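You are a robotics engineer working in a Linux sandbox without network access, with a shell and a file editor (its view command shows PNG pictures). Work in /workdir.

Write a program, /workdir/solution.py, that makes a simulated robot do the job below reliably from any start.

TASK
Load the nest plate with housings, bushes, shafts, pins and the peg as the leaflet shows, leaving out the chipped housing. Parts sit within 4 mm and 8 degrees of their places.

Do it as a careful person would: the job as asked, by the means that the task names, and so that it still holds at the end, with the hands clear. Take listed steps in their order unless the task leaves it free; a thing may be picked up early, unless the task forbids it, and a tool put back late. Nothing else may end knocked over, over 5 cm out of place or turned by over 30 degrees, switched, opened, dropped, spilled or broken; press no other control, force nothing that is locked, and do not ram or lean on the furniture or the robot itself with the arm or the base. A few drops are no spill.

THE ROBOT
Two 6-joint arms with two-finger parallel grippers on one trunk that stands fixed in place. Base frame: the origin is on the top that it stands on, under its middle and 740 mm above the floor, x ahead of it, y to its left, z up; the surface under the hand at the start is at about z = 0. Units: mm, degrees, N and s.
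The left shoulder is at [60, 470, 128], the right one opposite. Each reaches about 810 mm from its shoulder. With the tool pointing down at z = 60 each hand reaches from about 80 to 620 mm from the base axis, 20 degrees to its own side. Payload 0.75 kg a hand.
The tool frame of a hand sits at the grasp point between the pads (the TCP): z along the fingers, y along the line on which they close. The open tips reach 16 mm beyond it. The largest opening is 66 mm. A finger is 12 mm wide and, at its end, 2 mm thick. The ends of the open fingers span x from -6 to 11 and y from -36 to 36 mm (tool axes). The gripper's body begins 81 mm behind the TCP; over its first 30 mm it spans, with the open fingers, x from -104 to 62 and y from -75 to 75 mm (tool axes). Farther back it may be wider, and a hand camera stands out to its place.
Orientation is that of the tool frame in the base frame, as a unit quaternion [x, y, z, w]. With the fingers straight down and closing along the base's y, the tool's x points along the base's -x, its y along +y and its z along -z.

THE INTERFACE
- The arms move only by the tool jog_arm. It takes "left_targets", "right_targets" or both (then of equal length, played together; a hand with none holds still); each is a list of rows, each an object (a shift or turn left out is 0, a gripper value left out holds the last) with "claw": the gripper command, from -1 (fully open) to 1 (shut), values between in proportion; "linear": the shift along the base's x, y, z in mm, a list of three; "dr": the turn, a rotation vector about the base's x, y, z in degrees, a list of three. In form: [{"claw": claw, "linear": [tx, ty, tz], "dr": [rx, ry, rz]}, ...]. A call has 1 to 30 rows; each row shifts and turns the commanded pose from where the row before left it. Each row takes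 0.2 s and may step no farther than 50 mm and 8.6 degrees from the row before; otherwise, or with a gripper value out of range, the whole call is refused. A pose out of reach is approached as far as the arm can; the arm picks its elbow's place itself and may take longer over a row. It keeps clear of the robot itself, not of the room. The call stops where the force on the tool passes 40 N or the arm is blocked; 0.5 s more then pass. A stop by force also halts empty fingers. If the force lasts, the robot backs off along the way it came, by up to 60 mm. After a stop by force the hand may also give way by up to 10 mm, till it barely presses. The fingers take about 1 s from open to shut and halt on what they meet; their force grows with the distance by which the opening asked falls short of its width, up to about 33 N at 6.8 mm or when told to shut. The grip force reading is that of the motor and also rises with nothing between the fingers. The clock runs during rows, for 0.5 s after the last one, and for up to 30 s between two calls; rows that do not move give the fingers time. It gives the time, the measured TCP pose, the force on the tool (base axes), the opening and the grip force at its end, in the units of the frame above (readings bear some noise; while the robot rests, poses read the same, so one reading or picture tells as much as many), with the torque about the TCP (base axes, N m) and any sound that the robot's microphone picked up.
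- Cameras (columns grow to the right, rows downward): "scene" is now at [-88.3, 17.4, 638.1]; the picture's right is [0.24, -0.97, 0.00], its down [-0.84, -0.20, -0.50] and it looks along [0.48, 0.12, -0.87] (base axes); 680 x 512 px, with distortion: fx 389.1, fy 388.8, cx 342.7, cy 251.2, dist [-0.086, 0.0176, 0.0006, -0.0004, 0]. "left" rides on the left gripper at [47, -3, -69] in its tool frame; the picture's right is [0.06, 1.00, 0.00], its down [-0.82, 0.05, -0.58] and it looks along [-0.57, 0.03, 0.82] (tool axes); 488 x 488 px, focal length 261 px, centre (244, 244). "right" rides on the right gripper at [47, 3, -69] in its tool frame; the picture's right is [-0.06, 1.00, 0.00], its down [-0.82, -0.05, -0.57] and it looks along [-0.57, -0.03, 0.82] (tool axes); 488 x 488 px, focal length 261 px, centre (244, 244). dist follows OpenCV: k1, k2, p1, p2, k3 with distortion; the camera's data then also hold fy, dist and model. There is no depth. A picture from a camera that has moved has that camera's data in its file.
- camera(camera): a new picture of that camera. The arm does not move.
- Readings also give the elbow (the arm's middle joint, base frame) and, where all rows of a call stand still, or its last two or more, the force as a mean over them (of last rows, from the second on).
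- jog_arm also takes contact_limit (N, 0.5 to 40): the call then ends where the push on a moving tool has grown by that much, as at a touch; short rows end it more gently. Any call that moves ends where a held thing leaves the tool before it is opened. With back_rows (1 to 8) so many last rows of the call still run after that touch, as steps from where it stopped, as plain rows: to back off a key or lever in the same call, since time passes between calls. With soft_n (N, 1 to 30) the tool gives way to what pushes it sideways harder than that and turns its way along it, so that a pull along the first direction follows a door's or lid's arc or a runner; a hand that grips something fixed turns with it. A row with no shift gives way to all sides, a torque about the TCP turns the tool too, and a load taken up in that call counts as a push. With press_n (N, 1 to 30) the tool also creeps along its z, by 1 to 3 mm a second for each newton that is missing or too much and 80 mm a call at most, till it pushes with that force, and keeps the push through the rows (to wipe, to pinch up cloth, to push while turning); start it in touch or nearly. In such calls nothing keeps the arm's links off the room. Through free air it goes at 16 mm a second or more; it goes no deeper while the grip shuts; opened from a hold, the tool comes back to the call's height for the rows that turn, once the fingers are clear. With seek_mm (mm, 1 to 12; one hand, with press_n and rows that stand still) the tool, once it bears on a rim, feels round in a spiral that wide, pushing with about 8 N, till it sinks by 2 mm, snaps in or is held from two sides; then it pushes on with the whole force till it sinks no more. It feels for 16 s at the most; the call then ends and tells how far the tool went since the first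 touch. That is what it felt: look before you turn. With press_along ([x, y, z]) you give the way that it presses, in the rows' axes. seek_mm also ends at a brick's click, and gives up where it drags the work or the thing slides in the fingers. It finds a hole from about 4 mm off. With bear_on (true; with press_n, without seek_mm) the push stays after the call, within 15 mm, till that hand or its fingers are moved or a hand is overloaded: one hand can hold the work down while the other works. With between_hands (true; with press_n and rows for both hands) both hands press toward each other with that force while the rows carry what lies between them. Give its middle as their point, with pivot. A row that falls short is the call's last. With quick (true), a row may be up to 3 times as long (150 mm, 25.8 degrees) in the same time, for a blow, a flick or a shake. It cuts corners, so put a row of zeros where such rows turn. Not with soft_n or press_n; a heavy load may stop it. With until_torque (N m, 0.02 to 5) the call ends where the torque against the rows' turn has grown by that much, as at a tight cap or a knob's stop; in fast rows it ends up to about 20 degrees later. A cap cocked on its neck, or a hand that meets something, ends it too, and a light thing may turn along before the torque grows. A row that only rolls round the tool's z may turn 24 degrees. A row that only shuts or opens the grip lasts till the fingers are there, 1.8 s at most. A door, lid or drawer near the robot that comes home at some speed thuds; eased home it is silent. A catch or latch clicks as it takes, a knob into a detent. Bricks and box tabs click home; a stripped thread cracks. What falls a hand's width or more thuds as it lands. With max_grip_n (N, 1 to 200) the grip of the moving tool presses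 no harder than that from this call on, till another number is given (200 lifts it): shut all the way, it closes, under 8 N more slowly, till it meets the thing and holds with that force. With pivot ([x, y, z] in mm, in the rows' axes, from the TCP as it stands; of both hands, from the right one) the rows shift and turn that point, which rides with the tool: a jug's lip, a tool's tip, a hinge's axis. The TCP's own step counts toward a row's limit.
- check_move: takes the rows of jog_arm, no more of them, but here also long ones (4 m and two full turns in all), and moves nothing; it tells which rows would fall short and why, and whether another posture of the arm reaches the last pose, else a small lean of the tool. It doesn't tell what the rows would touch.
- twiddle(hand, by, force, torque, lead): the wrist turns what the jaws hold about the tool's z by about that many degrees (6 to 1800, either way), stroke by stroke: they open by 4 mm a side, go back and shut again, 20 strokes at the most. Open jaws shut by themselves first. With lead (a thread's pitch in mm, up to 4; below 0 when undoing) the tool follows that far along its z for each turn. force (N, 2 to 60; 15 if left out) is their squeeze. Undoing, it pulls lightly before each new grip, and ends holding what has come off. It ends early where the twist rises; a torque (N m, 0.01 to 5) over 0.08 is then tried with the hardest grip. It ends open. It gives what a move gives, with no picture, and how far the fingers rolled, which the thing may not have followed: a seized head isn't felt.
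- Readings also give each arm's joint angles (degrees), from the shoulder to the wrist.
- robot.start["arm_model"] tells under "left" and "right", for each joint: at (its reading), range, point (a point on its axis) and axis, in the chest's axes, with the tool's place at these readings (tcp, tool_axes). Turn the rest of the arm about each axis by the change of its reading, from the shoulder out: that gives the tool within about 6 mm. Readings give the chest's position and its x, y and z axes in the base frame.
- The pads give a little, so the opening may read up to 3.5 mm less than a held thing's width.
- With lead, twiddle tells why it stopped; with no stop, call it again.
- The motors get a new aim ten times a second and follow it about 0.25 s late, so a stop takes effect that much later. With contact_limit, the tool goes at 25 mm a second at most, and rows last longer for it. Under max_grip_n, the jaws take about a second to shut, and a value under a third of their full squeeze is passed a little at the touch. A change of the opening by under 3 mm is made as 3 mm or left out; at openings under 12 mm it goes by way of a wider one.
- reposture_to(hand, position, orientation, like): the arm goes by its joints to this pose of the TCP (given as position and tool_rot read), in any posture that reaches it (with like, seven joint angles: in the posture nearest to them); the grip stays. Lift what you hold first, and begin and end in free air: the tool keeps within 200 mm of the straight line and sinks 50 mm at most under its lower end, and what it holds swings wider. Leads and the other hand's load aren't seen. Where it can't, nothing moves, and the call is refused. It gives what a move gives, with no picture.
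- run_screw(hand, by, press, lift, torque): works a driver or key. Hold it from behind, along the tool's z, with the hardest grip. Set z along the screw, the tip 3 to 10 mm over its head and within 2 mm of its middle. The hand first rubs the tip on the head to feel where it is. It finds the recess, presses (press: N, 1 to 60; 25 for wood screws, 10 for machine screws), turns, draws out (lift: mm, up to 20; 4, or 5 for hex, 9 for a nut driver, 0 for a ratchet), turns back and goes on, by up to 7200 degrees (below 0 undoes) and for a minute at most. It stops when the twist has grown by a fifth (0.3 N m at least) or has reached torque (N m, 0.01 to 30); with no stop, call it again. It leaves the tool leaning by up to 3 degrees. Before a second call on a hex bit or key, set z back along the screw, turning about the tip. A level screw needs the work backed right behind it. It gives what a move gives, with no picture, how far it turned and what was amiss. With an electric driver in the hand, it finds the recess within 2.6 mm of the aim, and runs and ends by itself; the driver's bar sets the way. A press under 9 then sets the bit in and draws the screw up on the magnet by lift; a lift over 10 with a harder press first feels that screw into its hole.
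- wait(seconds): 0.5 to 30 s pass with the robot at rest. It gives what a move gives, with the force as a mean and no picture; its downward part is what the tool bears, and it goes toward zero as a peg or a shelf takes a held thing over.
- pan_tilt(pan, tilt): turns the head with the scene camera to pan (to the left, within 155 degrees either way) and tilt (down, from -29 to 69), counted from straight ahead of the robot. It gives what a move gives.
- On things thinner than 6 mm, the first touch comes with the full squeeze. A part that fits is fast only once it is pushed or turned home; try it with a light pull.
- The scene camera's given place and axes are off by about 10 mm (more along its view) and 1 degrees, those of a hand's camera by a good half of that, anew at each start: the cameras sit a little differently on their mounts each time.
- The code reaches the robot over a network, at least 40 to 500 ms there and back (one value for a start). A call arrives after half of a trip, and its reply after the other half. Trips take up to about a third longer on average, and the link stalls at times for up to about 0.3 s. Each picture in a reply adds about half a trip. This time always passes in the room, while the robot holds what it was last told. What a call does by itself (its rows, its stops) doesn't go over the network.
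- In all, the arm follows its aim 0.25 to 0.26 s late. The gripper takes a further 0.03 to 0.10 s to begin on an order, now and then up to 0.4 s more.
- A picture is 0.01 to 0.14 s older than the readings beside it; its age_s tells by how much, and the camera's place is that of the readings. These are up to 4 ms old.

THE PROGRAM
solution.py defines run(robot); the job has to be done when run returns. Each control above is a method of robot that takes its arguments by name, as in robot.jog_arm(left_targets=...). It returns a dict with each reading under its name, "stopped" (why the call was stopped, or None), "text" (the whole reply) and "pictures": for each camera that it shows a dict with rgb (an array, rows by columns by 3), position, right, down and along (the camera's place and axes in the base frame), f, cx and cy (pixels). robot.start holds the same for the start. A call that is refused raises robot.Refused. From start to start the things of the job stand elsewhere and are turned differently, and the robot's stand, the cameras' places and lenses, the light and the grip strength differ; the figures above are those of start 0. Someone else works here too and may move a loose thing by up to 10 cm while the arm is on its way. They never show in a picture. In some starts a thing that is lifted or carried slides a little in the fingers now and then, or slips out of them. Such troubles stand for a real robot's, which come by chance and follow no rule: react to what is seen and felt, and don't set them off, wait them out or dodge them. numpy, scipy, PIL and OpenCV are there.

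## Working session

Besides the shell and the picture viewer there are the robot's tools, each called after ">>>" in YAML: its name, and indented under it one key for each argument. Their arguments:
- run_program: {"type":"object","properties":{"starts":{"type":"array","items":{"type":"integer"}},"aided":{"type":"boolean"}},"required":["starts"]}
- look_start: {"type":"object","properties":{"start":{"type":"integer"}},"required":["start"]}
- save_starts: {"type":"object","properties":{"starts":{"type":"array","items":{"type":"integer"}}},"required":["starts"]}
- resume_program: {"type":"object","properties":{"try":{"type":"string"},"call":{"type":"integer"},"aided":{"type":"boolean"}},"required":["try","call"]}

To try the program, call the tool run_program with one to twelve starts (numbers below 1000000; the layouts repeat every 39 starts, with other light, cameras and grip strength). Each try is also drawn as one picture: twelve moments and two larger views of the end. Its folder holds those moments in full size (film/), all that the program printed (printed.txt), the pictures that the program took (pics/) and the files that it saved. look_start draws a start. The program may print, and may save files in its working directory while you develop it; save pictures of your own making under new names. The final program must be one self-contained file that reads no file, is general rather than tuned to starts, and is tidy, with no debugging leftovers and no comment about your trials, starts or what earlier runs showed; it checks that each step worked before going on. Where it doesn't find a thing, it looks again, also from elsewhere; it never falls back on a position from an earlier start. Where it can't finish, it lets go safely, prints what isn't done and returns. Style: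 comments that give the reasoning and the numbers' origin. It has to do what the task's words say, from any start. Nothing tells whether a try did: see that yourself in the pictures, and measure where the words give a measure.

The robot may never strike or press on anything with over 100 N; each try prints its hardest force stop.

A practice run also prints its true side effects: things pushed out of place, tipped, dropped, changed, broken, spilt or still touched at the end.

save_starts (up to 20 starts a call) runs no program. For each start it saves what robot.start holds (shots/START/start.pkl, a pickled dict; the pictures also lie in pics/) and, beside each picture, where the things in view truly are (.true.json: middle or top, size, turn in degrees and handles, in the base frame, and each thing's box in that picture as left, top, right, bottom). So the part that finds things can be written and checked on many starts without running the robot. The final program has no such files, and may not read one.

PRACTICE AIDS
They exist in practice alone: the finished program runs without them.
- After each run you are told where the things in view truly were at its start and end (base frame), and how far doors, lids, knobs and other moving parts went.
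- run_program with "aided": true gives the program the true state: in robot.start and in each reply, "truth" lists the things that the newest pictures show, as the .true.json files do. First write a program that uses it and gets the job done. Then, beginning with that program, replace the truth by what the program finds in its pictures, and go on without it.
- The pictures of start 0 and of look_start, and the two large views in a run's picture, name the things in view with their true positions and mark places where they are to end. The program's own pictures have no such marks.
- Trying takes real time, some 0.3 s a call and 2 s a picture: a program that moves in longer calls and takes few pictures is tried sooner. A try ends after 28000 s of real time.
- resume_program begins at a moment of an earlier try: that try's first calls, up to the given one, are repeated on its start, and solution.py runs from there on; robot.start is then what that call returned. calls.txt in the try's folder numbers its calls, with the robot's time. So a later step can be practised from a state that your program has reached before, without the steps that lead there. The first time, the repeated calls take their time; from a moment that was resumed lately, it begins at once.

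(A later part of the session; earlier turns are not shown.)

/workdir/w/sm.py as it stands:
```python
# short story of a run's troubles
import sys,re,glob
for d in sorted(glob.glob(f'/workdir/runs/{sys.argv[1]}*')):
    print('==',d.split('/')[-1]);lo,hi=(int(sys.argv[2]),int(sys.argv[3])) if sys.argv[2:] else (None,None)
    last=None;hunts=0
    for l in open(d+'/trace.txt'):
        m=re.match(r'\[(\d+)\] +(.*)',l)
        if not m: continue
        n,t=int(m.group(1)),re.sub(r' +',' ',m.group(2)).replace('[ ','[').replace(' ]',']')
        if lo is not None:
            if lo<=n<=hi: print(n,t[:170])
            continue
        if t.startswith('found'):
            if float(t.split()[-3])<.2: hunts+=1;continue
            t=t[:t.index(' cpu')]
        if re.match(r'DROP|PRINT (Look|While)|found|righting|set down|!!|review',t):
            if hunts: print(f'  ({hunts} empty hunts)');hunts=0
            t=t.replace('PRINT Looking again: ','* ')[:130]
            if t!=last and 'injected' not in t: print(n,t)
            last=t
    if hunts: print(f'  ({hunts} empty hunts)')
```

>>> run_program:
  starts: [322,323,324,325,326,327,328,329,330,331,332,333]
  aided: true

```text
start 322: the program ran to its end; ended at 1826 s after 910 calls; force stops 0; side effects: np peg on the floor; picture: runs/032_start322/film.png
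truly, at the start (base frame, mm): printed housing middle [267.0, 373.0, 10.0], turned 166.0 degrees; printed housing middle [316.0, 521.0, 12.0], turned -110.0 degrees; flanged bush middle [460.0, 95.0, 11.0], turned -51.0 degrees; steel shaft middle [294.0, -152.0, 38.0], turned -65.0 degrees; thick pin middle [189.0, 111.0, 29.0], turned -153.0 degrees; printed housing middle [595.0, 507.0, 10.0], turned 11.0 degrees; printed housing middle [398.0, 535.0, 12.0], turned -1.0 degrees; flanged bush middle [167.0, -192.0, 11.0], turned 161.0 degrees; steel shaft middle [317.0, -202.0, 38.0], turned -65.0 degrees; thick pin middle [508.0, -348.0, 29.0], turned 144.0 degrees; printed housing middle [498.0, 552.0, 10.0], turned 63.0 degrees; printed housing middle [568.0, 424.0, 12.0], turned 26.0 degrees; flanged bush middle [624.0, -148.0, 11.0], turned -28.0 degrees; steel shaft middle [341.0, -253.0, 38.0], turned -65.0 degrees; thick pin middle [201.0, -98.0, 29.0], turned -73.0 degrees; ready peg middle [559.0, -179.0, 17.0], turned 41.0 degrees
truly, at the end (base frame, mm): printed housing middle [281.0, 178.0, 24.0], turned 90.0 degrees; printed housing middle [283.0, 261.0, 26.0], turned -89.0 degrees; flanged bush middle [368.0, 260.0, 31.0], turned -51.0 degrees; steel shaft middle [369.0, 260.0, 47.0], turned -44.0 degrees; thick pin middle [282.0, 261.0, 43.0], turned -124.0 degrees; printed housing middle [367.0, 91.0, 24.0], turned -90.0 degrees; printed housing middle [367.0, 176.0, 26.0], turned -90.0 degrees; flanged bush middle [281.0, 178.0, 31.0], turned -170.0 degrees; steel shaft middle [281.0, 178.0, 47.0], turned -19.0 degrees; thick pin middle [283.0, 92.0, 43.0], turned -157.0 degrees; printed housing middle [369.0, 261.0, 24.0], turned 90.0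 degrees; printed housing middle [283.0, 92.0, 26.0], turned 90.0 degrees; flanged bush middle [367.0, 90.0, 31.0], turned 2.0 degrees; steel shaft middle [367.0, 91.0, 47.0], turned -50.0 degrees; thick pin middle [367.0, 175.0, 43.0], turned 17.0 degrees; chipped housing middle [445.0, 395.0, 10.0], turned -100.0 degrees
[910] Not done: no peg is seated in READY.

start 323: the program ran to its end; ended at 1272 s after 659 calls; force stops 0; side effects: none; picture: runs/032_start323/film.png
truly, at the start (base frame, mm): printed housing middle [631.0, 194.0, 10.0], turned 28.0 degrees; printed housing middle [154.0, 233.0, 12.0], turned 109.0 degrees; flanged bush middle [235.0, -471.0, 11.0], turned 143.0 degrees; steel shaft middle [309.0, -403.0, 38.0], turned -88.0 degrees; thick pin middle [361.0, -333.0, 29.0], turned -74.0 degrees; printed housing middle [187.0, -66.0, 10.0], turned 70.0 degrees; printed housing middle [465.0, 181.0, 12.0], turned 39.0 degrees; flanged bush middle [465.0, -54.0, 11.0], turned 153.0 degrees; steel shaft middle [311.0, -459.0, 38.0], turned -88.0 degrees; thick pin middle [233.0, -349.0, 29.0], turned 15.0 degrees; printed housing middle [265.0, 128.0, 10.0], turned -88.0 degrees; printed housing middle [349.0, 89.0, 12.0], turned 85.0 degrees; flanged bush middle [593.0, -423.0, 11.0], turned -66.0 degrees; steel shaft middle [313.0, -515.0, 38.0], turned -88.0 degrees; thick pin middle [489.0, -523.0, 29.0], turned 23.0 degrees; ready peg middle [172.0, -600.0, 17.0], turned 107.0 degrees
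truly, at the end (base frame, mm): printed housing middle [281.0, -122.0, 24.0], turned -90.0 degrees; printed housing middle [283.0, -38.0, 26.0], turned 90.0 degrees; flanged bush middle [281.0, -122.0, 31.0], turned -54.0 degrees; steel shaft middle [368.0, -208.0, 47.0], turned -88.0 degrees; thick pin middle [369.0, -121.0, 43.0], turned -154.0 degrees; printed housing middle [368.0, -208.0, 24.0], turned 90.0 degrees; printed housing middle [282.0, -208.0, 26.0], turned -90.0 degrees; flanged bush middle [368.0, -37.0, 31.0], turned 152.0 degrees; steel shaft middle [281.0, -122.0, 47.0], turned -58.0 degrees; thick pin middle [282.0, -207.0, 43.0], turned 29.0 degrees; printed housing middle [368.0, -37.0, 24.0], turned -90.0 degrees; printed housing middle [369.0, -122.0, 26.0], turned 90.0 degrees; flanged bush middle [368.0, -207.0, 31.0], turned -90.0 degrees; steel shaft middle [368.0, -36.0, 47.0], turned -13.0 degrees; thick pin middle [283.0, -37.0, 43.0], turned 82.0 degrees; ready peg middle [368.0, -282.0, 35.0], turned 152.0 degrees
[659] The plate is loaded.

start 324: the program ran to its end; ended at 1224 s after 639 calls; force stops 0; side effects: none; picture: runs/032_start324/film.png
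truly, at the start (base frame, mm): printed housing middle [138.0, 124.0, 10.0], turned -62.0 degrees; printed housing middle [424.0, 398.0, 12.0], turned -110.0 degrees; flanged bush middle [494.0, -6.0, 11.0], turned 93.0 degrees; steel shaft middle [252.0, -254.0, 38.0], turned -95.0 degrees; thick pin middle [484.0, -145.0, 29.0], turned 143.0 degrees; printed housing middle [326.0, 415.0, 10.0], turned 69.0 degrees; printed housing middle [347.0, 296.0, 12.0], turned 91.0 degrees; flanged bush middle [61.0, -219.0, 11.0], turned -178.0 degrees; steel shaft middle [247.0, -310.0, 38.0], turned -95.0 degrees; thick pin middle [378.0, -156.0, 29.0], turned 109.0 degrees; printed housing middle [235.0, 334.0, 10.0], turned 123.0 degrees; printed housing middle [542.0, 409.0, 12.0], turned 62.0 degrees; flanged bush middle [223.0, -175.0, 11.0], turned -156.0 degrees; steel shaft middle [242.0, -366.0, 38.0], turned -95.0 degrees; thick pin middle [384.0, -412.0, 29.0], turned 173.0 degrees; ready peg middle [426.0, -103.0, 17.0], turned 135.0 degrees
truly, at the end (base frame, mm): printed housing middle [283.0, 76.0, 24.0], turned -90.0 degrees; printed housing middle [282.0, 163.0, 26.0], turned -89.0 degrees; flanged bush middle [370.0, 161.0, 31.0], turned 81.0 degrees; steel shaft middle [370.0, 161.0, 47.0], turned -34.0 degrees; thick pin middle [368.0, 76.0, 43.0], turned -171.0 degrees; printed housing middle [369.0, 161.0, 24.0], turned 90.0 degrees; printed housing middle [283.0, -7.0, 26.0], turned 90.0 degrees; flanged bush middle [283.0, 76.0, 31.0], turned 154.0 degrees; steel shaft middle [283.0, 76.0, 47.0], turned -65.0 degrees; thick pin middle [282.0, 162.0, 43.0], turned 103.0 degrees; printed housing middle [369.0, -8.0, 24.0], turned 89.0 degrees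; printed housing middle [368.0, 76.0, 26.0], turned 90.0 degrees; flanged bush middle [370.0, -8.0, 31.0], turned -167.0 degrees; steel shaft middle [370.0, -7.0, 47.0], turned 118.0 degrees; thick pin middle [283.0, -6.0, 43.0], turned -141.0 degrees; ready peg middle [368.0, -82.0, 35.0], turned 128.0 degrees
[639] The plate is loaded.

start 325: the program ran to its end; ended at 1138 s after 612 calls; force stops 0; side effects: none; picture: runs/032_start325/film.png
truly, at the start (base frame, mm): printed housing middle [314.0, 335.0, 10.0], turned -111.0 degrees; printed housing middle [148.0, 249.0, 12.0], turned -29.0 degrees; flanged bush middle [177.0, 8.0, 11.0], turned 103.0 degrees; steel shaft middle [364.0, -128.0, 38.0], turned -85.0 degrees; thick pin middle [505.0, -37.0, 29.0], turned -65.0 degrees; printed housing middle [601.0, 397.0, 10.0], turned -15.0 degrees; printed housing middle [382.0, 466.0, 12.0], turned 37.0 degrees; flanged bush middle [642.0, -224.0, 11.0], turned 38.0 degrees; steel shaft middle [368.0, -184.0, 38.0], turned -85.0 degrees; thick pin middle [411.0, -383.0, 29.0], turned -64.0 degrees; printed housing middle [473.0, 514.0, 10.0], turned -9.0 degrees; printed housing middle [464.0, 132.0, 12.0], turned 45.0 degrees; flanged bush middle [86.0, -66.0, 11.0], turned -165.0 degrees; steel shaft middle [373.0, -240.0, 38.0], turned -85.0 degrees; thick pin middle [224.0, -188.0, 29.0], turned -85.0 degrees; ready peg middle [228.0, -115.0, 17.0], turned -113.0 degrees
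truly, at the end (base frame, mm): printed housing middle [367.0, 213.0, 24.0], turned -90.0 degrees; printed housing middle [283.0, 42.0, 26.0], turned -90.0 degrees; flanged bush middle [368.0, 213.0, 31.0], turned 133.0 degrees; steel shaft middle [283.0, 128.0, 47.0], turned -52.0 degrees; thick pin middle [283.0, 213.0, 43.0], turned -5.0 degrees; printed housing middle [367.0, 42.0, 24.0], turned -90.0 degrees; printed housing middle [283.0, 213.0, 26.0], turned -90.0 degrees; flanged bush middle [367.0, 43.0, 31.0], turned 64.0 degrees; steel shaft middle [367.0, 43.0, 47.0], turned -31.0 degrees; thick pin middle [283.0, 42.0, 43.0], turned -5.0 degrees; printed housing middle [283.0, 128.0, 24.0], turned -90.0 degrees; printed housing middle [368.0, 128.0, 26.0], turned 90.0 degrees; flanged bush middle [283.0, 128.0, 31.0], turned -150.0 degrees; steel shaft middle [368.0, 214.0, 47.0], turned -35.0 degrees; thick pin middle [368.0, 128.0, 43.0], turned -8.0 degrees; ready peg middle [368.0, -32.0, 35.0], turned -113.0 degrees
[612] The plate is loaded.

start 326: the program ran to its end; ended at 1417 s after 723 calls; force stops 0; side effects: none; picture: runs/032_start326/film.png
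truly, at the start (base frame, mm): printed housing middle [67.0, 229.0, 10.0], turned 55.0 degrees; printed housing middle [163.0, 151.0, 12.0], turned -20.0 degrees; flanged bush middle [106.0, -10.0, 11.0], turned -78.0 degrees; steel shaft middle [270.0, -219.0, 38.0], turned -90.0 degrees; thick pin middle [202.0, -248.0, 29.0], turned -10.0 degrees; printed housing middle [482.0, 400.0, 10.0], turned -79.0 degrees; printed housing middle [317.0, 320.0, 12.0], turned 64.0 degrees; flanged bush middle [362.0, -442.0, 11.0], turned -38.0 degrees; steel shaft middle [270.0, -275.0, 38.0], turned -90.0 degrees; thick pin middle [285.0, -446.0, 29.0], turned 100.0 degrees; printed housing middle [599.0, 541.0, 10.0], turned -16.0 degrees; printed housing middle [201.0, 394.0, 12.0], turned -173.0 degrees; flanged bush middle [512.0, -423.0, 11.0], turned -83.0 degrees; steel shaft middle [270.0, -331.0, 38.0], turned -90.0 degrees; thick pin middle [455.0, -8.0, 29.0], turned -14.0 degrees; ready peg middle [666.0, -292.0, 17.0], turned 64.0 degrees
truly, at the end (base frame, mm): printed housing middle [281.0, 76.0, 24.0], turned 90.0 degrees; printed housing middle [282.0, 161.0, 26.0], turned -90.0 degrees; flanged bush middle [369.0, 161.0, 31.0], turned -92.0 degrees; steel shaft middle [369.0, 161.0, 47.0], turned -29.0 degrees; thick pin middle [367.0, 75.0, 43.0], turned 6.0 degrees; printed housing middle [368.0, 161.0, 24.0], turned -90.0 degrees; printed housing middle [367.0, 76.0, 26.0], turned 90.0 degrees; flanged bush middle [370.0, -7.0, 31.0], turned 17.0 degrees; steel shaft middle [370.0, -7.0, 47.0], turned -105.0 degrees; thick pin middle [284.0, -8.0, 43.0], turned -73.0 degrees; printed housing middle [369.0, -7.0, 24.0], turned -90.0 degrees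; printed housing middle [283.0, -8.0, 26.0], turned 90.0 degrees; flanged bush middle [280.0, 76.0, 31.0], turned 4.0 degrees; steel shaft middle [280.0, 76.0, 47.0], turned -82.0 degrees; thick pin middle [282.0, 160.0, 43.0], turned 0.0 degrees; ready peg middle [650.0, -203.0, 11.0], turned 10.0 degrees
[723] Not done: no peg is seated in READY.

start 327: the program ran to its end; ended at 1104 s after 599 calls; force stops 0; side effects: none; picture: runs/032_start327/film.png
truly, at the start (base frame, mm): printed housing middle [386.0, 503.0, 10.0], turned -79.0 degrees; printed housing middle [371.0, 603.0, 12.0], turned 36.0 degrees; flanged bush middle [457.0, 193.0, 11.0], turned -13.0 degrees; steel shaft middle [270.0, -119.0, 38.0], turned -90.0 degrees; thick pin middle [418.0, -123.0, 29.0], turned -42.0 degrees; printed housing middle [274.0, 434.0, 10.0], turned 133.0 degrees; printed housing middle [140.0, 203.0, 12.0], turned 166.0 degrees; flanged bush middle [365.0, -48.0, 11.0], turned 5.0 degrees; steel shaft middle [270.0, -175.0, 38.0], turned -90.0 degrees; thick pin middle [477.0, -57.0, 29.0], turned -42.0 degrees; printed housing middle [620.0, 535.0, 10.0], turned 51.0 degrees; printed housing middle [477.0, 310.0, 12.0], turned 139.0 degrees; flanged bush middle [468.0, -236.0, 11.0], turned -97.0 degrees; steel shaft middle [270.0, -231.0, 38.0], turned -90.0 degrees; thick pin middle [208.0, -89.0, 29.0], turned 137.0 degrees; ready peg middle [302.0, -311.0, 17.0], turned 4.0 degrees
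truly, at the end (base frame, mm): printed housing middle [369.0, 261.0, 24.0], turned -90.0 degrees; printed housing middle [283.0, 92.0, 26.0], turned -90.0 degrees; flanged bush middle [369.0, 260.0, 31.0], turned -45.0 degrees; steel shaft middle [369.0, 260.0, 47.0], turned -44.0 degrees; thick pin middle [367.0, 177.0, 43.0], turned 52.0 degrees; printed housing middle [368.0, 91.0, 24.0], turned 90.0 degrees; printed housing middle [283.0, 261.0, 26.0], turned -90.0 degrees; flanged bush middle [282.0, 177.0, 31.0], turned 20.0 degrees; steel shaft middle [282.0, 177.0, 47.0], turned 162.0 degrees; thick pin middle [283.0, 92.0, 43.0], turned -10.0 degrees; printed housing middle [281.0, 178.0, 24.0], turned -90.0 degrees; printed housing middle [367.0, 178.0, 26.0], turned 90.0 degrees; flanged bush middle [369.0, 91.0, 31.0], turned -68.0 degrees; steel shaft middle [369.0, 92.0, 47.0], turned -74.0 degrees; thick pin middle [284.0, 261.0, 43.0], turned 149.0 degrees; ready peg middle [368.0, 18.0, 35.0], turned 34.0 degrees
[599] The plate is loaded.

start 328: the program ran to its end; ended at 1228 s after 654 calls; force stops 0; side effects: none; picture: runs/032_start328/film.png
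truly, at the start (base frame, mm): printed housing middle [468.0, 37.0, 10.0], turned 41.0 degrees; printed housing middle [527.0, 272.0, 12.0], turned 103.0 degrees; flanged bush middle [561.0, -450.0, 11.0], turned 29.0 degrees; steel shaft middle [269.0, -270.0, 38.0], turned -86.0 degrees; thick pin middle [487.0, -495.0, 29.0], turned -7.0 degrees; printed housing middle [310.0, 195.0, 10.0], turned 42.0 degrees; printed housing middle [342.0, 288.0, 12.0], turned 25.0 degrees; flanged bush middle [92.0, -253.0, 11.0], turned -81.0 degrees; steel shaft middle [272.0, -325.0, 38.0], turned -86.0 degrees; thick pin middle [406.0, -258.0, 29.0], turned 16.0 degrees; printed housing middle [140.0, 301.0, 12.0], turned 100.0 degrees; flanged bush middle [166.0, -282.0, 11.0], turned -25.0 degrees; steel shaft middle [276.0, -381.0, 38.0], turned -86.0 degrees; thick pin middle [569.0, -309.0, 29.0], turned -37.0 degrees; ready peg middle [386.0, -348.0, 17.0], turned 145.0 degrees; pin stand middle [297.0, -324.0, 10.0], turned -86.0 degrees
truly, at the end (base frame, mm): printed housing middle [369.0, -108.0, 24.0], turned 90.0 degrees; printed housing middle [281.0, -109.0, 26.0], turned 90.0 degrees; flanged bush middle [370.0, -108.0, 31.0], turned 105.0 degrees; steel shaft middle [370.0, -108.0, 47.0], turned -56.0 degrees; thick pin middle [281.0, -109.0, 43.0], turned -12.0 degrees; printed housing middle [283.0, -24.0, 24.0], turned 90.0 degrees; printed housing middle [369.0, -24.0, 26.0], turned 90.0 degrees; flanged bush middle [283.0, -25.0, 31.0], turned -108.0 degrees; steel shaft middle [369.0, 63.0, 47.0], turned -61.0 degrees; thick pin middle [282.0, 61.0, 43.0], turned 46.0 degrees; printed housing middle [369.0, 63.0, 24.0], turned 90.0 degrees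; printed housing middle [281.0, 61.0, 26.0], turned 90.0 degrees; flanged bush middle [369.0, 62.0, 31.0], turned -136.0 degrees; steel shaft middle [283.0, -25.0, 47.0], turned -44.0 degrees; thick pin middle [369.0, -23.0, 43.0], turned -83.0 degrees; ready peg middle [368.0, -182.0, 35.0], turned 96.0 degrees
[654] The plate is loaded.

start 329: the program ran to its end; ended at 1655 s after 774 calls; force stops 0; side effects: none; picture: runs/032_start329/film.png
truly, at the start (base frame, mm): printed housing middle [309.0, 507.0, 10.0], turned -10.0 degrees; printed housing middle [486.0, 46.0, 12.0], turned 128.0 degrees; flanged bush middle [469.0, -33.0, 11.0], turned -14.0 degrees; steel shaft middle [292.0, -257.0, 38.0], turned -91.0 degrees; thick pin middle [560.0, -276.0, 29.0], turned -115.0 degrees; printed housing middle [574.0, 398.0, 10.0], turned -93.0 degrees; printed housing middle [195.0, 131.0, 12.0], turned 45.0 degrees; flanged bush middle [389.0, -180.0, 11.0], turned 128.0 degrees; steel shaft middle [291.0, -313.0, 38.0], turned -91.0 degrees; thick pin middle [143.0, -97.0, 29.0], turned -10.0 degrees; printed housing middle [297.0, 397.0, 10.0], turned -93.0 degrees; printed housing middle [209.0, 279.0, 12.0], turned 129.0 degrees; flanged bush middle [520.0, -380.0, 11.0], turned 12.0 degrees; steel shaft middle [290.0, -369.0, 38.0], turned -91.0 degrees; thick pin middle [139.0, -329.0, 29.0], turned 175.0 degrees; ready peg middle [348.0, -442.0, 17.0], turned -118.0 degrees
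truly, at the end (base frame, mm): printed housing middle [368.0, 161.0, 24.0], turned -90.0 degrees; printed housing middle [283.0, -7.0, 26.0], turned 90.0 degrees; flanged bush middle [368.0, 161.0, 31.0], turned -14.0 degrees; steel shaft middle [368.0, 161.0, 47.0], turned -32.0 degrees; thick pin middle [368.0, 76.0, 43.0], turned -57.0 degrees; printed housing middle [367.0, -8.0, 24.0], turned -90.0 degrees; printed housing middle [369.0, 76.0, 26.0], turned 90.0 degrees; flanged bush middle [283.0, 78.0, 31.0], turned 140.0 degrees; steel shaft middle [283.0, 78.0, 47.0], turned -63.0 degrees; thick pin middle [282.0, 162.0, 43.0], turned 20.0 degrees; printed housing middle [283.0, 78.0, 24.0], turned -90.0 degrees; printed housing middle [282.0, 162.0, 26.0], turned 90.0 degrees; flanged bush middle [368.0, -8.0, 31.0], turned 56.0 degrees; steel shaft middle [368.0, -8.0, 47.0], turned -46.0 degrees; thick pin middle [284.0, -6.0, 43.0], turned 94.0 degrees; ready peg middle [368.0, -83.0, 35.0], turned 68.0 degrees
[774] The plate is loaded.

start 330: the program ran to its end; ended at 1375 s after 669 calls; force stops 0; side effects: none; picture: runs/032_start330/film.png
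truly, at the start (base frame, mm): printed housing middle [71.0, 118.0, 10.0], turned -24.0 degrees; printed housing middle [207.0, 319.0, 12.0], turned -92.0 degrees; flanged bush middle [506.0, -373.0, 11.0], turned 20.0 degrees; steel shaft middle [240.0, -267.0, 38.0], turned -90.0 degrees; thick pin middle [71.0, -162.0, 29.0], turned -152.0 degrees; printed housing middle [231.0, 451.0, 10.0], turned -86.0 degrees; printed housing middle [445.0, 451.0, 12.0], turned 81.0 degrees; flanged bush middle [378.0, -198.0, 11.0], turned 35.0 degrees; steel shaft middle [240.0, -323.0, 38.0], turned -90.0 degrees; thick pin middle [289.0, -192.0, 29.0], turned -91.0 degrees; printed housing middle [353.0, 393.0, 10.0], turned 177.0 degrees; printed housing middle [412.0, 129.0, 12.0], turned 135.0 degrees; flanged bush middle [113.0, -245.0, 11.0], turned -178.0 degrees; steel shaft middle [240.0, -379.0, 38.0], turned -90.0 degrees; thick pin middle [164.0, -56.0, 29.0], turned -138.0 degrees; ready peg middle [555.0, -198.0, 17.0], turned -146.0 degrees
truly, at the end (base frame, mm): printed housing middle [317.0, 162.0, 24.0], turned 90.0 degrees; printed housing middle [233.0, 161.0, 26.0], turned -90.0 degrees; flanged bush middle [319.0, -10.0, 31.0], turned 66.0 degrees; steel shaft middle [318.0, -10.0, 47.0], turned -75.0 degrees; thick pin middle [232.0, -8.0, 43.0], turned -157.0 degrees; printed housing middle [319.0, -9.0, 24.0], turned 90.0 degrees; printed housing middle [319.0, 76.0, 26.0], turned -90.0 degrees; flanged bush middle [317.0, 162.0, 31.0], turned 122.0 degrees; steel shaft middle [317.0, 162.0, 47.0], turned 0.0 degrees; thick pin middle [318.0, 76.0, 43.0], turned -76.0 degrees; printed housing middle [233.0, 76.0, 24.0], turned 90.0 degrees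; printed housing middle [232.0, -8.0, 26.0], turned 89.0 degrees; flanged bush middle [234.0, 76.0, 31.0], turned -179.0 degrees; steel shaft middle [234.0, 76.0, 47.0], turned -45.0 degrees; thick pin middle [233.0, 160.0, 43.0], turned 177.0 degrees; ready peg middle [318.0, -82.0, 35.0], turned 95.0 degrees
[669] The plate is loaded.

start 331: the program ran to its end; ended at 1186 s after 641 calls; force stops 0; side effects: none; picture: runs/032_start331/film.png
truly, at the start (base frame, mm): printed housing middle [171.0, 231.0, 10.0], turned 5.0 degrees; printed housing middle [511.0, 503.0, 12.0], turned -53.0 degrees; flanged bush middle [495.0, 41.0, 11.0], turned -164.0 degrees; steel shaft middle [320.0, -162.0, 38.0], turned -63.0 degrees; thick pin middle [453.0, -71.0, 29.0], turned -69.0 degrees; printed housing middle [376.0, 500.0, 10.0], turned -40.0 degrees; printed housing middle [271.0, 408.0, 12.0], turned 107.0 degrees; flanged bush middle [494.0, 149.0, 11.0], turned 127.0 degrees; steel shaft middle [345.0, -212.0, 38.0], turned -63.0 degrees; thick pin middle [180.0, -141.0, 29.0], turned -43.0 degrees; printed housing middle [368.0, 669.0, 10.0], turned -9.0 degrees; printed housing middle [452.0, 271.0, 12.0], turned -79.0 degrees; flanged bush middle [174.0, -49.0, 11.0], turned 19.0 degrees; steel shaft middle [370.0, -262.0, 38.0], turned -63.0 degrees; thick pin middle [161.0, 96.0, 29.0], turned -162.0 degrees; ready peg middle [404.0, -55.0, 17.0], turned 170.0 degrees
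truly, at the end (base frame, mm): printed housing middle [368.0, 261.0, 24.0], turned 90.0 degrees; printed housing middle [283.0, 91.0, 26.0], turned -90.0 degrees; flanged bush middle [368.0, 93.0, 31.0], turned -164.0 degrees; steel shaft middle [368.0, 262.0, 47.0], turned 7.0 degrees; thick pin middle [283.0, 90.0, 43.0], turned -63.0 degrees; printed housing middle [368.0, 93.0, 24.0], turned -90.0 degrees; printed housing middle [283.0, 263.0, 26.0], turned 90.0 degrees; flanged bush middle [282.0, 178.0, 31.0], turned 128.0 degrees; steel shaft middle [282.0, 178.0, 47.0], turned 86.0 degrees; thick pin middle [283.0, 263.0, 43.0], turned -27.0 degrees; printed housing middle [282.0, 178.0, 24.0], turned -90.0 degrees; printed housing middle [369.0, 177.0, 26.0], turned -89.0 degrees; flanged bush middle [368.0, 261.0, 31.0], turned 64.0 degrees; steel shaft middle [369.0, 93.0, 47.0], turned -32.0 degrees; thick pin middle [369.0, 177.0, 43.0], turned -132.0 degrees; ready peg middle [368.0, 19.0, 35.0], turned -175.0 degrees
[641] The plate is loaded.

start 332: the program ran to its end; ended at 1385 s after 694 calls; force stops 0; side effects: none; picture: runs/032_start332/film.png
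truly, at the start (base frame, mm): printed housing middle [412.0, 441.0, 10.0], turned 92.0 degrees; printed housing middle [250.0, 526.0, 12.0], turned -141.0 degrees; flanged bush middle [503.0, -358.0, 11.0], turned 101.0 degrees; steel shaft middle [320.0, -258.0, 38.0], turned -66.0 degrees; thick pin middle [480.0, -78.0, 29.0], turned -19.0 degrees; printed housing middle [616.0, 448.0, 10.0], turned 5.0 degrees; printed housing middle [162.0, 224.0, 12.0], turned 162.0 degrees; flanged bush middle [143.0, -150.0, 11.0], turned 21.0 degrees; steel shaft middle [343.0, -309.0, 38.0], turned -66.0 degrees; thick pin middle [525.0, -93.0, 29.0], turned 79.0 degrees; printed housing middle [287.0, 331.0, 10.0], turned -118.0 degrees; printed housing middle [507.0, 439.0, 12.0], turned 162.0 degrees; flanged bush middle [160.0, -348.0, 11.0], turned 13.0 degrees; steel shaft middle [366.0, -360.0, 38.0], turned -66.0 degrees; thick pin middle [190.0, -216.0, 29.0], turned -38.0 degrees; ready peg middle [479.0, 46.0, 17.0], turned 139.0 degrees
truly, at the end (base frame, mm): 
[694] The plate is loaded.

start 333: the program ran to its end; ended at 1421 s after 631 calls; force stops 0; side effects: none; picture: runs/032_start333/film.png
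truly, at the start (base frame, mm): printed housing middle [457.0, 123.0, 10.0], turned -44.0 degrees; printed housing middle [228.0, 447.0, 12.0], turned 135.0 degrees; flanged bush middle [234.0, -397.0, 11.0], turned -79.0 degrees; steel shaft middle [226.0, -175.0, 38.0], turned -95.0 degrees; thick pin middle [297.0, -412.0, 29.0], turned -66.0 degrees; printed housing middle [327.0, 251.0, 10.0], turned -152.0 degrees; printed housing middle [379.0, 510.0, 12.0], turned -107.0 degrees; flanged bush middle [391.0, -166.0, 11.0], turned 118.0 degrees; steel shaft middle [222.0, -230.0, 38.0], turned -95.0 degrees; thick pin middle [420.0, -303.0, 29.0], turned -85.0 degrees; printed housing middle [544.0, 413.0, 10.0], turned 101.0 degrees; printed housing middle [477.0, 501.0, 12.0], turned 38.0 degrees; flanged bush middle [388.0, -245.0, 11.0], turned 109.0 degrees; steel shaft middle [217.0, -286.0, 38.0], turned -95.0 degrees; thick pin middle [115.0, 74.0, 29.0], turned -26.0 degrees; ready peg middle [478.0, 41.0, 17.0], turned -32.0 degrees
truly, at the end (base frame, mm): printed housing middle [283.0, 76.0, 24.0], turned -90.0 degrees; printed housing middle [283.0, -9.0, 26.0], turned -91.0 degrees; flanged bush middle [367.0, 160.0, 31.0], turned -2.0 degrees; steel shaft middle [367.0, 160.0, 47.0], turned -20.0 degrees; thick pin middle [283.0, -9.0, 43.0], turned -21.0 degrees; printed housing middle [368.0, 161.0, 24.0], turned -90.0 degrees; printed housing middle [369.0, 78.0, 26.0], turned -90.0 degrees; flanged bush middle [367.0, -9.0, 31.0], turned 133.0 degrees; steel shaft middle [283.0, 76.0, 47.0], turned -79.0 degrees; thick pin middle [369.0, 79.0, 43.0], turned -58.0 degrees; printed housing middle [367.0, -9.0, 24.0], turned 90.0 degrees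; printed housing middle [282.0, 161.0, 26.0], turned -90.0 degrees; flanged bush middle [283.0, 76.0, 31.0], turned -176.0 degrees; steel shaft middle [368.0, -9.0, 47.0], turned 179.0 degrees; thick pin middle [281.0, 161.0, 43.0], turned -11.0 degrees; ready peg middle [368.0, -82.0, 35.0], turned 45.0 degrees
[631] The plate is loaded.
```

```bash
cd /workdir && python3 w/sm.py 032 2>&1 | cut -c1-160
```

```text
== 032_start322
286 DROP shaft [361.8 261.3 93.] 0.00
294 found [459.9 276. 8.] lean 89.99 1.00
300 found [459.1 275.4 8.2] lean 90.41 0.97
306 review 3
306 righting shaft 0.92 left [441.5 -26. 18.6 18.5 10.] [288.8 -15.5 18.6 75.5 10.]
323 set down [-2.2 2.8 -7.5] 90.42 0.01
329 found [337.4 396.3 8.] lean 89.96 1.00
329 righting shaft 2.68 left [291.1 -12.1 15.4 72.1 -40.] [311.9 -1.5 47.4 136.5 50.]
346 set down [3. -2.6 1.9] 0.15 0.71
388 set down [-0.1 0.1 -0.2] 0.22 1.00
446 DROP pin [352.9 172.6 93.7] 0.00
454 found [273.1 145.2 43.9] lean 37.47 0.66
460 found [273.4 145.7 44.] lean 37.36 0.77
466 review 3
466 righting pin 0.00 left [388.1 -56.6 56.8 -33.3 7.4] [318.4 -71.3 38.8 -3.7 -30.]
483 set down [0.4 -1. 0.6] 0.08 0.89
539 review 3
551 DROP peg [358.6 20. 90.8] 0.00
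  (1 empty hunts)
566 review 3
  (48 empty hunts)
== 032_start323
96 * a green housing could not be seen all round.
108 * a chipped housing stays where it is.
134 set down [0.1 -1.9 -1.9] 0.95 0.94
223 set down [0.3 -0.1 -2.9] 0.12 0.95
257 DROP bush [275.7 -126.4 93.] 0.00
265 found [274.4 -123.8 39.5] lean 30.84 0.79
271 review 3
271 righting bush 0.00 right [406.5 59.6 55.5 93.7 -10.8] [328. 77.6 29.7 -2.6 20.]
289 set down [0.4 1.7 -1.2] 0.68 0.80
333 * a bush may be standing on its head.
339 found [230.2 -472.8 11.] lean 0.00 0.89
498 DROP pin [355.1 -336.5 93.8] 0.00
506 found [320.9 -359.9 12.7] lean 90.44 0.55
512 found [320.9 -360.6 13.7] lean 87.41 0.68
518 review 3
530 righting pin 0.03 right [284.8 23.8 20.9 69.2 -10.] [405.7 13.5 20.9 -13.5 -10.]
547 set down [0.5 -0.9 -10.3] 83.97 -0.07
553 found [453.2 -375.4 12.8] lean 89.34 0.67
553 righting pin 2.55 right [407.8 15.4 16.3 75. -39.3] [406.9 16.7 42.4 -121.7 50.]
571 set down [1. 1.3 0.5] 0.28 0.89
603 review 3
== 032_start324
36 * a chipped housing stays where it is.
255 DROP shaft [366.7 -71. 95.6] 0.00
263 found [421.5 -201.2 8.5] lean 90.94 0.61
269 found [421.2 -199.9 8.2] lean 90.27 0.93
276 review 3
276 righting shaft 0.04 right [445.5 35.8 20.5 54.9 50.3] [387.6 25.7 42.3 19.3 -40.]
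294 set down [-0.2 0.2 -1.] 0.11 0.92
361 set down [-0.1 -0.1 0.8] 0.30 1.00
447 DROP pin [177. 1.1 90.] 0.00
455 found [192.4 -115. 12.7] lean 90.52 0.75
461 found [192.5 -115.1 12.7] lean 89.68 0.68
468 review 3
468 righting pin 2.64 right [392.3 70.1 18. 15.1 -40.5] [397.1 72.8 42.4 -132.8 50.]
488 set down [-0.9 0.8 0.5] 0.19 0.69
521 review 3
539 DROP peg [429.4 -102.5 88.9] 0.00
547 found [419.2 -180.5 17.1] lean 179.47 0.99
553 found [419.7 -180.3 17.] lean 179.72 1.00
560 review 3
566 righting peg 3.01 right [464.2 37.9 14.4 -73.2 -40.2] [425.2 43.5 19.3 106.5 50.]
585 set down [0. 0. -10.3] 88.86 0.00
592 found [372.7 -175.7 11.6] lean 92.66 0.99
592 righting peg 0.39 right [426.3 44.8 23.5 -75.4 52.7] [410.7 46.4 28.2 -31.4 -40.]
609 set down [2.7 1.5 1.] 0.29 1.00
638 review 3
== 032_start325
57 * a chipped housing stays where it is.
84 * a green housing has gone from under the hand.
91 found [550.5 419.8 10.] lean 0.00 0.91
97 found [550.3 419.5 10.] lean 0.00 0.94
104 review 3
255 DROP bush [368.6 41.4 45.8] 0.00
270 review 3
288 DROP shaft [369.7 -186. 92.5] 0.00
296 found [366.2 -163.1 34.2] lean 64.16 0.90
303 review 3
309 righting shaft 2.65 right [440.5 46.3 43.5 51.8 -14.2] [275.6 41.7 47.4 138.3 50.]
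327 set down [-0.5 0.3 -0.4] 0.22 0.71
398 set down [-0.7 0.2 1.] 0.15 1.00
467 set down [-0.3 -0.3 -0.4] 0.16 0.83
478 DROP pin [172.7 -1.4 75.2] 0.00
486 found [182.9 2.4 28.5] lean 0.00 0.72
492 review 3
542 set down [-0.4 -0.3 0.3] 0.51 0.92
574 review 3
== 032_start326
57 * a chipped housing stays where it is.
252 * a bush does not seem to sit in B2.
266 review 3
305 DROP shaft [298.8 -271.3 92.6] 0.00
313 found [276.1 -334.3 33.7] lean 8.86 0.87
319 found [275.4 -333. 33.7] lean 10.85 0.85
326 review 3
426 set down [0.2 0.3 -0.8] 0.19 1.00
462 DROP pin [327.6 -388.2 93.9] 0.00
470 found [287.3 -460. 12.8] lean 89.34 0.69
476 found [286.7 -459.5 12.9] lean 89.11 0.53
483 review 3
483 righting pin 2.60 right [227.3 -1. 16.3 -89.1 -39.3] [423.2 5.5 42.4 -125.5 50.]
501 set down [0.6 0.9 0.3] 0.14 0.91
585 review 3
598 DROP peg [665.4 -288.6 88.4] 0.00
606 found [651.3 -200. 11.] lean 90.21 0.89
612 found [651.4 -200.3 10.9] lean 89.92 0.93
619 review 3
619 * no hand can get at a peg.
626 found [651.8 -199.9 11.1] lean 90.88 0.95
626 * no hand can get at a peg.
632 found [652.5 -199.7 10.9] lean 89.81 0.94
632 * no hand can get at a peg.
638 found [652. -200.2 11.1] lean 90.82 0.95
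638 * no hand can get at a peg.
644 found [651.6 -200.1 11.3] lean 91.54 0.94
644 * no hand can get at a peg.
650 found [651.7 -200.1 11.1] lean 90.83 0.92
650 * no hand can get at a peg.
656 found [651.5 -200. 11.] lean 90.29 0.94
656 * no hand can get at a peg.
662 found [651.7 -199.8 10.9] lean 89.75 0.93
662 * no hand can get at a peg.
668 found [651.7 -200. 11.1] lean 90.75 0.94
668 * no hand can get at a peg.
674 found [651.3 -200.2 10.9] lean 90.06 0.95
674 * no hand can get at a peg.
680 found [652.2 -199.9 12.4] lean 95.78 0.94
680 * no hand can get at a peg.
686 found [652.1 -200.1 13.] lean 98.15 0.95
686 * no hand can get at a peg.
692 found [652. -199.8 12.5] lean 96.28 0.94
692 * no hand can get at a peg.
698 found [651.6 -200.1 10.9] lean 89.99 0.93
698 * no hand can get at a peg.
704 found [651. -200.5 10.9] lean 88.49 0.92
704 * no hand can get at a peg.
710 found [652.2 -200. 12.5] lean 96.31 0.93
710 * no hand can get at a peg.
716 found [651.5 -200.1 10.9] lean 88.19 0.92
716 * no hand can get at a peg.
722 found [651.5 -200.1 10.9] lean 89.55 0.94
722 * no hand can get at a peg.
== 032_start327
57 * a chipped housing stays where it is.
157 * a blue housing has gone from under the hand.
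164 found [130.5 257.4 11.5] lean 0.00 0.91
170 found [130.6 256.9 11.5] lean 0.00 0.92
176 review 3
202 * a bush may be standing on its head.
208 found [461.9 199.3 11.] lean 0.00 0.91
218 DROP bush [461.8 198.3 92.9] 0.00
226 found [454.6 214. 15.1] lean 71.78 0.86
232 review 3
232 righting bush 2.80 left [457.6 -32.1 25.4 150.9 -21.8] [454.1 -23.8 28.1 113.8 50.]
249 set down [0. 3.4 -1.4] 0.13 0.00
256 found [472.1 289.7 11.] lean 0.00 0.92
381 DROP shaft [168.8 0.8 92.5] 0.00
389 found [176.7 -21.6 8.4] lean 89.26 0.86
396 review 3
396 righting shaft 0.00 left [511.2 -75.7 18.5 53.7 0.7] [415.4 -73.9 18. -1.1 0.]
413 set down [0.6 0.3 -8.2] 90.42 0.07
419 found [173.2 78.5 8.2] lean 89.71 1.00
419 righting shaft 0.01 right [551.7 77.9 20.5 26.7 50.3] [369.4 80. 42.3 -5. -40.]
438 set down [-1.8 -4.9 -1.1] 0.15 0.95
532 set down [-0.3 -0.5 0.4] 0.33 0.79
562 review 3
== 032_start328
36 * a chipped housing stays where it is.
202 * a bush may be standing on its head.
208 found [160.6 -285.7 12.] lean 5.17 0.85
219 DROP bush [363.6 -114.8 91.] 0.00
227 found [358.9 -109.5 39.5] lean 30.35 0.81
233 review 3
233 righting bush 0.01 right [468.7 51.5 55.6 80.7 -9.5] [317.3 76.4 31.1 -1.4 20.]
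252 set down [-1.1 -0.6 0.1] 0.48 0.81
307 DROP shaft [322.3 -189.9 92.5] 0.00
315 found [311.3 -303.2 51.9] lean 0.14 1.00
321 found [311.4 -302. 52.] lean 0.24 0.99
327 review 3
424 DROP pin [276.8 -112.2 67.2] 0.00
432 found [273.8 -123.1 57.4] lean 29.95 0.88
438 review 3
445 righting pin 0.01 right [407.4 58.5 70.8 30.7 9.1] [301.3 72.4 41.3 2.6 -20.]
463 set down [0.9 -1. 0.5] 0.08 0.69
545 review 3
564 DROP peg [372.7 -251.2 89.7] 0.00
572 found [381.9 -357.9 11.2] lean 91.21 0.96
578 found [382.1 -356.9 10.9] lean 89.97 0.98
584 review 3
591 righting peg 2.50 right [340.8 16.6 14.3 -90.6 -40.] [443.1 26.2 33.4 -116.2 50.]
609 set down [0.2 -3.9 -1.5] 0.20 0.02
615 found [453. -276.3 17.] lean 0.00 0.99
646 review 3
== 032_start329
36 * a chipped housing stays where it is.
118 DROP blue housing [287.5 160.1 90.4] 0.00
126 found [283.8 165.5 26.1] lean 0.70 0.93
132 review 3
346 set down [0.7 -1. -1.7] 0.17 1.00
383 DROP pin [228.3 -159.1 92.5] 0.00
391 found [227.6 -266.9 12.6] lean 89.89 0.44
397 found [226.9 -266.1 12.6] lean 89.71 0.78
404 review 3
404 righting pin 2.64 right [258. 53.5 15.9 112.2 -40.3] [402. 51.1 42.4 -126.1 50.]
424 set down [-0.5 1.8 1.2] 0.37 0.75
479 * a pin is not where it was.
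546 * a pin does not seem to sit in A2.
554 found [316. 31.3 27.5] lean 91.76 0.83
560 found [316.2 32.3 27.4] lean 88.50 0.87
566 review 3
572 righting pin 0.00 left [520.8 -57.6 38. 52. 1.5] [383. -73.6 22.5 -1.4 0.]
589 set down [-0.3 -0.4 -14.9] 92.37 0.04
595 found [162.7 122.4 13.6] lean 87.78 0.76
595 righting pin 2.59 left [376.2 -73.6 17.5 -1.2 -37.8] [412.4 -79.3 42.4 -130.7 50.]
612 set down [1. -0.9 0.5] 0.59 0.69
645 review 3
667 DROP peg [372.3 -86.3 57.9] 0.00
675 found [337.6 -134.3 17.1] lean 179.13 1.00
681 found [337.7 -134. 17.] lean 179.75 1.00
688 review 3
694 righting peg 3.00 right [430.5 49.6 16.4 -129.9 -40.1] [326.8 61.5 19.3 -106.5 50.]
712 set down [-0.1 0.1 -10.5] 92.12 0.00
718 found [211.5 -187.6 11.5] lean 92.53 1.00
718 righting peg 0.00 right [317.4 59.8 27.5 75.5 52.5] [385.4 72.9 28. 2.1 -40.]
735 set down [0.5 0.4 1.1] 0.26 1.00
767 review 3
== 032_start330
36 * a chipped housing stays where it is.
161 DROP blue housing [355.2 128.1 91.8] 0.00
169 found [413.9 225.5 11.5] lean 0.00 0.93
175 found [413.9 224.1 11.5] lean 0.00 0.93
181 review 3
186 * a blue housing has gone from under the hand.
193 found [439.5 157.1 11.5] lean 0.00 0.95
199 found [438.6 157.2 11.5] lean 0.00 0.92
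205 review 3
295 set down [-0.1 1.6 -0.2] 0.15 0.85
329 DROP shaft [239.5 -323.5 76.4] 0.00
337 found [242.3 -323.2 33.] lean 0.00 0.84
344 review 3
  (1 empty hunts)
363 found [240.5 -268.3 44.8] lean 1.97 0.66
369 found [241.2 -266.3 33.] lean 0.00 0.81
434 set down [-0.4 0.5 -0.1] 0.19 1.00
474 DROP pin [228. -8.5 69.9] 0.00
489 review 3
554 * a peg may be standing on its head.
561 found [554.3 -191.4 17.] lean 0.00 0.91
575 DROP peg [389. -295.3 31.4] 0.00
583 found [407.7 -324.8 17.1] lean 179.32 1.00
590 review 3
590 righting peg 2.81 right [384.4 22.1 14.6 -25.5 -39.4] [425.7 23.6 19.3 -98.6 50.]
608 set down [0. 0. -11.3] 90.54 0.00
614 found [446. -297.7 11.5] lean 92.24 1.00
614 righting peg 2.56 right [420.4 21.8 14.2 -96.7 -42.2] [393.1 28.3 33.4 -133.3 50.]
631 set down [1. 0.5 -0.1] 0.15 0.73
661 review 3
== 032_start331
82 * a chipped housing stays where it is.
130 * a blue housing does not seem to sit in B1.
137 found [285.8 261. 28.4] lean 4.63 0.91
143 review 3
321 set down [0.2 -0. -0.2] 0.13 1.00
333 DROP shaft [285.5 180.8 92.9] 0.00
341 found [321. 153.2 22.7] lean 89.11 0.70
347 found [321.8 152.4 23.] lean 88.54 0.74
353 review 3
353 righting shaft 2.61 left [426.7 -54.3 31.1 -59.6 -41.5] [315.9 -67.1 64.3 -127.9 50.]
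370 set down [1.2 -0.5 0.6] 0.29 1.00
379 !! jog_arm stopped in row 4 (left hand): the held thing left the tool; the commanded pose is now the measured one []
379 * stopped in row 4 (left hand): the held thing left the tool.
387 found [175.6 184.8 33.] lean 0.00 1.00
393 review 3
441 set down [0.1 -0.1 0.] 0.29 0.98
503 DROP pin [456.7 -71.3 93.8] 0.00
511 found [454.4 -107.9 14.5] lean 85.85 0.57
518 review 3
524 righting pin 2.76 right [527.9 41.3 18.8 -122.9 -35.8] [303. 44.9 42.4 -134.9 50.]
542 set down [-0.2 0.9 0.2] 0.46 0.59
598 review 3
== 032_start332
81 * a chipped housing stays where it is.
85 * a green housing has gone from under the hand.
  (1 empty hunts)
98 review 3
120 set down [-3.5 1.8 -2.] 0.32 0.69
345 set down [0.4 0.5 -0.8] 0.10 1.00
387 DROP pin [191.8 -213.8 89.] 0.00
395 found [205.7 -240.9 12.6] lean 89.86 0.64
402 review 3
408 righting pin 2.68 right [272.7 60.5 16. 83.5 -39.9] [369.5 53.9 42.4 141.1 50.]
426 set down [4. 0.7 1.6] 0.23 0.70
429 * a pin is not where it was.
  (2 empty hunts)
488 found [524. -87.4 28.5] lean 0.00 0.78
494 found [523.5 -87.3 28.5] lean 0.00 0.77
564 set down [-0.1 0.5 -0.7] 0.30 0.89
574 !! jog_arm stopped in row 7 (left hand): the held thing left the tool; the commanded pose is now the measured one []
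574 * stopped in row 7 (left hand): the held thing left the tool.
582 found [151.3 -50.8 12.9] lean 90.90 0.68
589 found [153.4 -54.1 12.6] lean 90.28 0.75
596 review 3
596 righting pin 0.02 left [524.7 -79.4 21.1 -30.1 49.7] [392.7 -76.7 37.4 -13.3 -40.]
616 set down [-0. 0.6 -0.6] 0.17 1.00
645 review 3
== 032_start333
239 set down [-0. 0.8 -0.7] 0.14 0.81
274 DROP shaft [284.2 -171.1 150.2] 0.00
282 found [238.9 -249.3 52.] lean 0.39 0.83
288 found [239.4 -249.1 52.] lean 0.03 0.97
295 review 3
350 * a shaft is not where it was.
356 found [219.9 -176. 33.] lean 0.00 0.82
358 * a shaft is not where it was.
378 set down [-0. -0. 0.6] 0.19 1.00
487 review 3
504 DROP peg [471.4 36.8 101.1] 0.00
512 found [451.4 16.9 17.1] lean 179.15 1.00
518 review 3
524 righting peg 3.11 left [593.7 -48.5 14.6 125.8 -39.6] [368.9 -30.2 19.3 -104.8 50.]
542 set down [0. 0. -10.2] 89.42 0.00
548 found [382. 287.2 11.4] lean 92.03 0.99
548 righting peg 0.51 left [369.3 -30.2 19.3 76.1 2.] [299.7 -28. 18.9 73. 0.]
565 set down [2.3 0.7 -9.8] 89.09 0.01
571 found [327. 329.7 11.9] lean 93.72 0.97
571 righting peg 0.00 left [298.6 -29.9 19.5 76.4 53.7] [319. -28.1 28.4 -1.9 -40.]
588 set down [0.4 -0.8 -0.8] 0.38 1.00
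617 review 3
```

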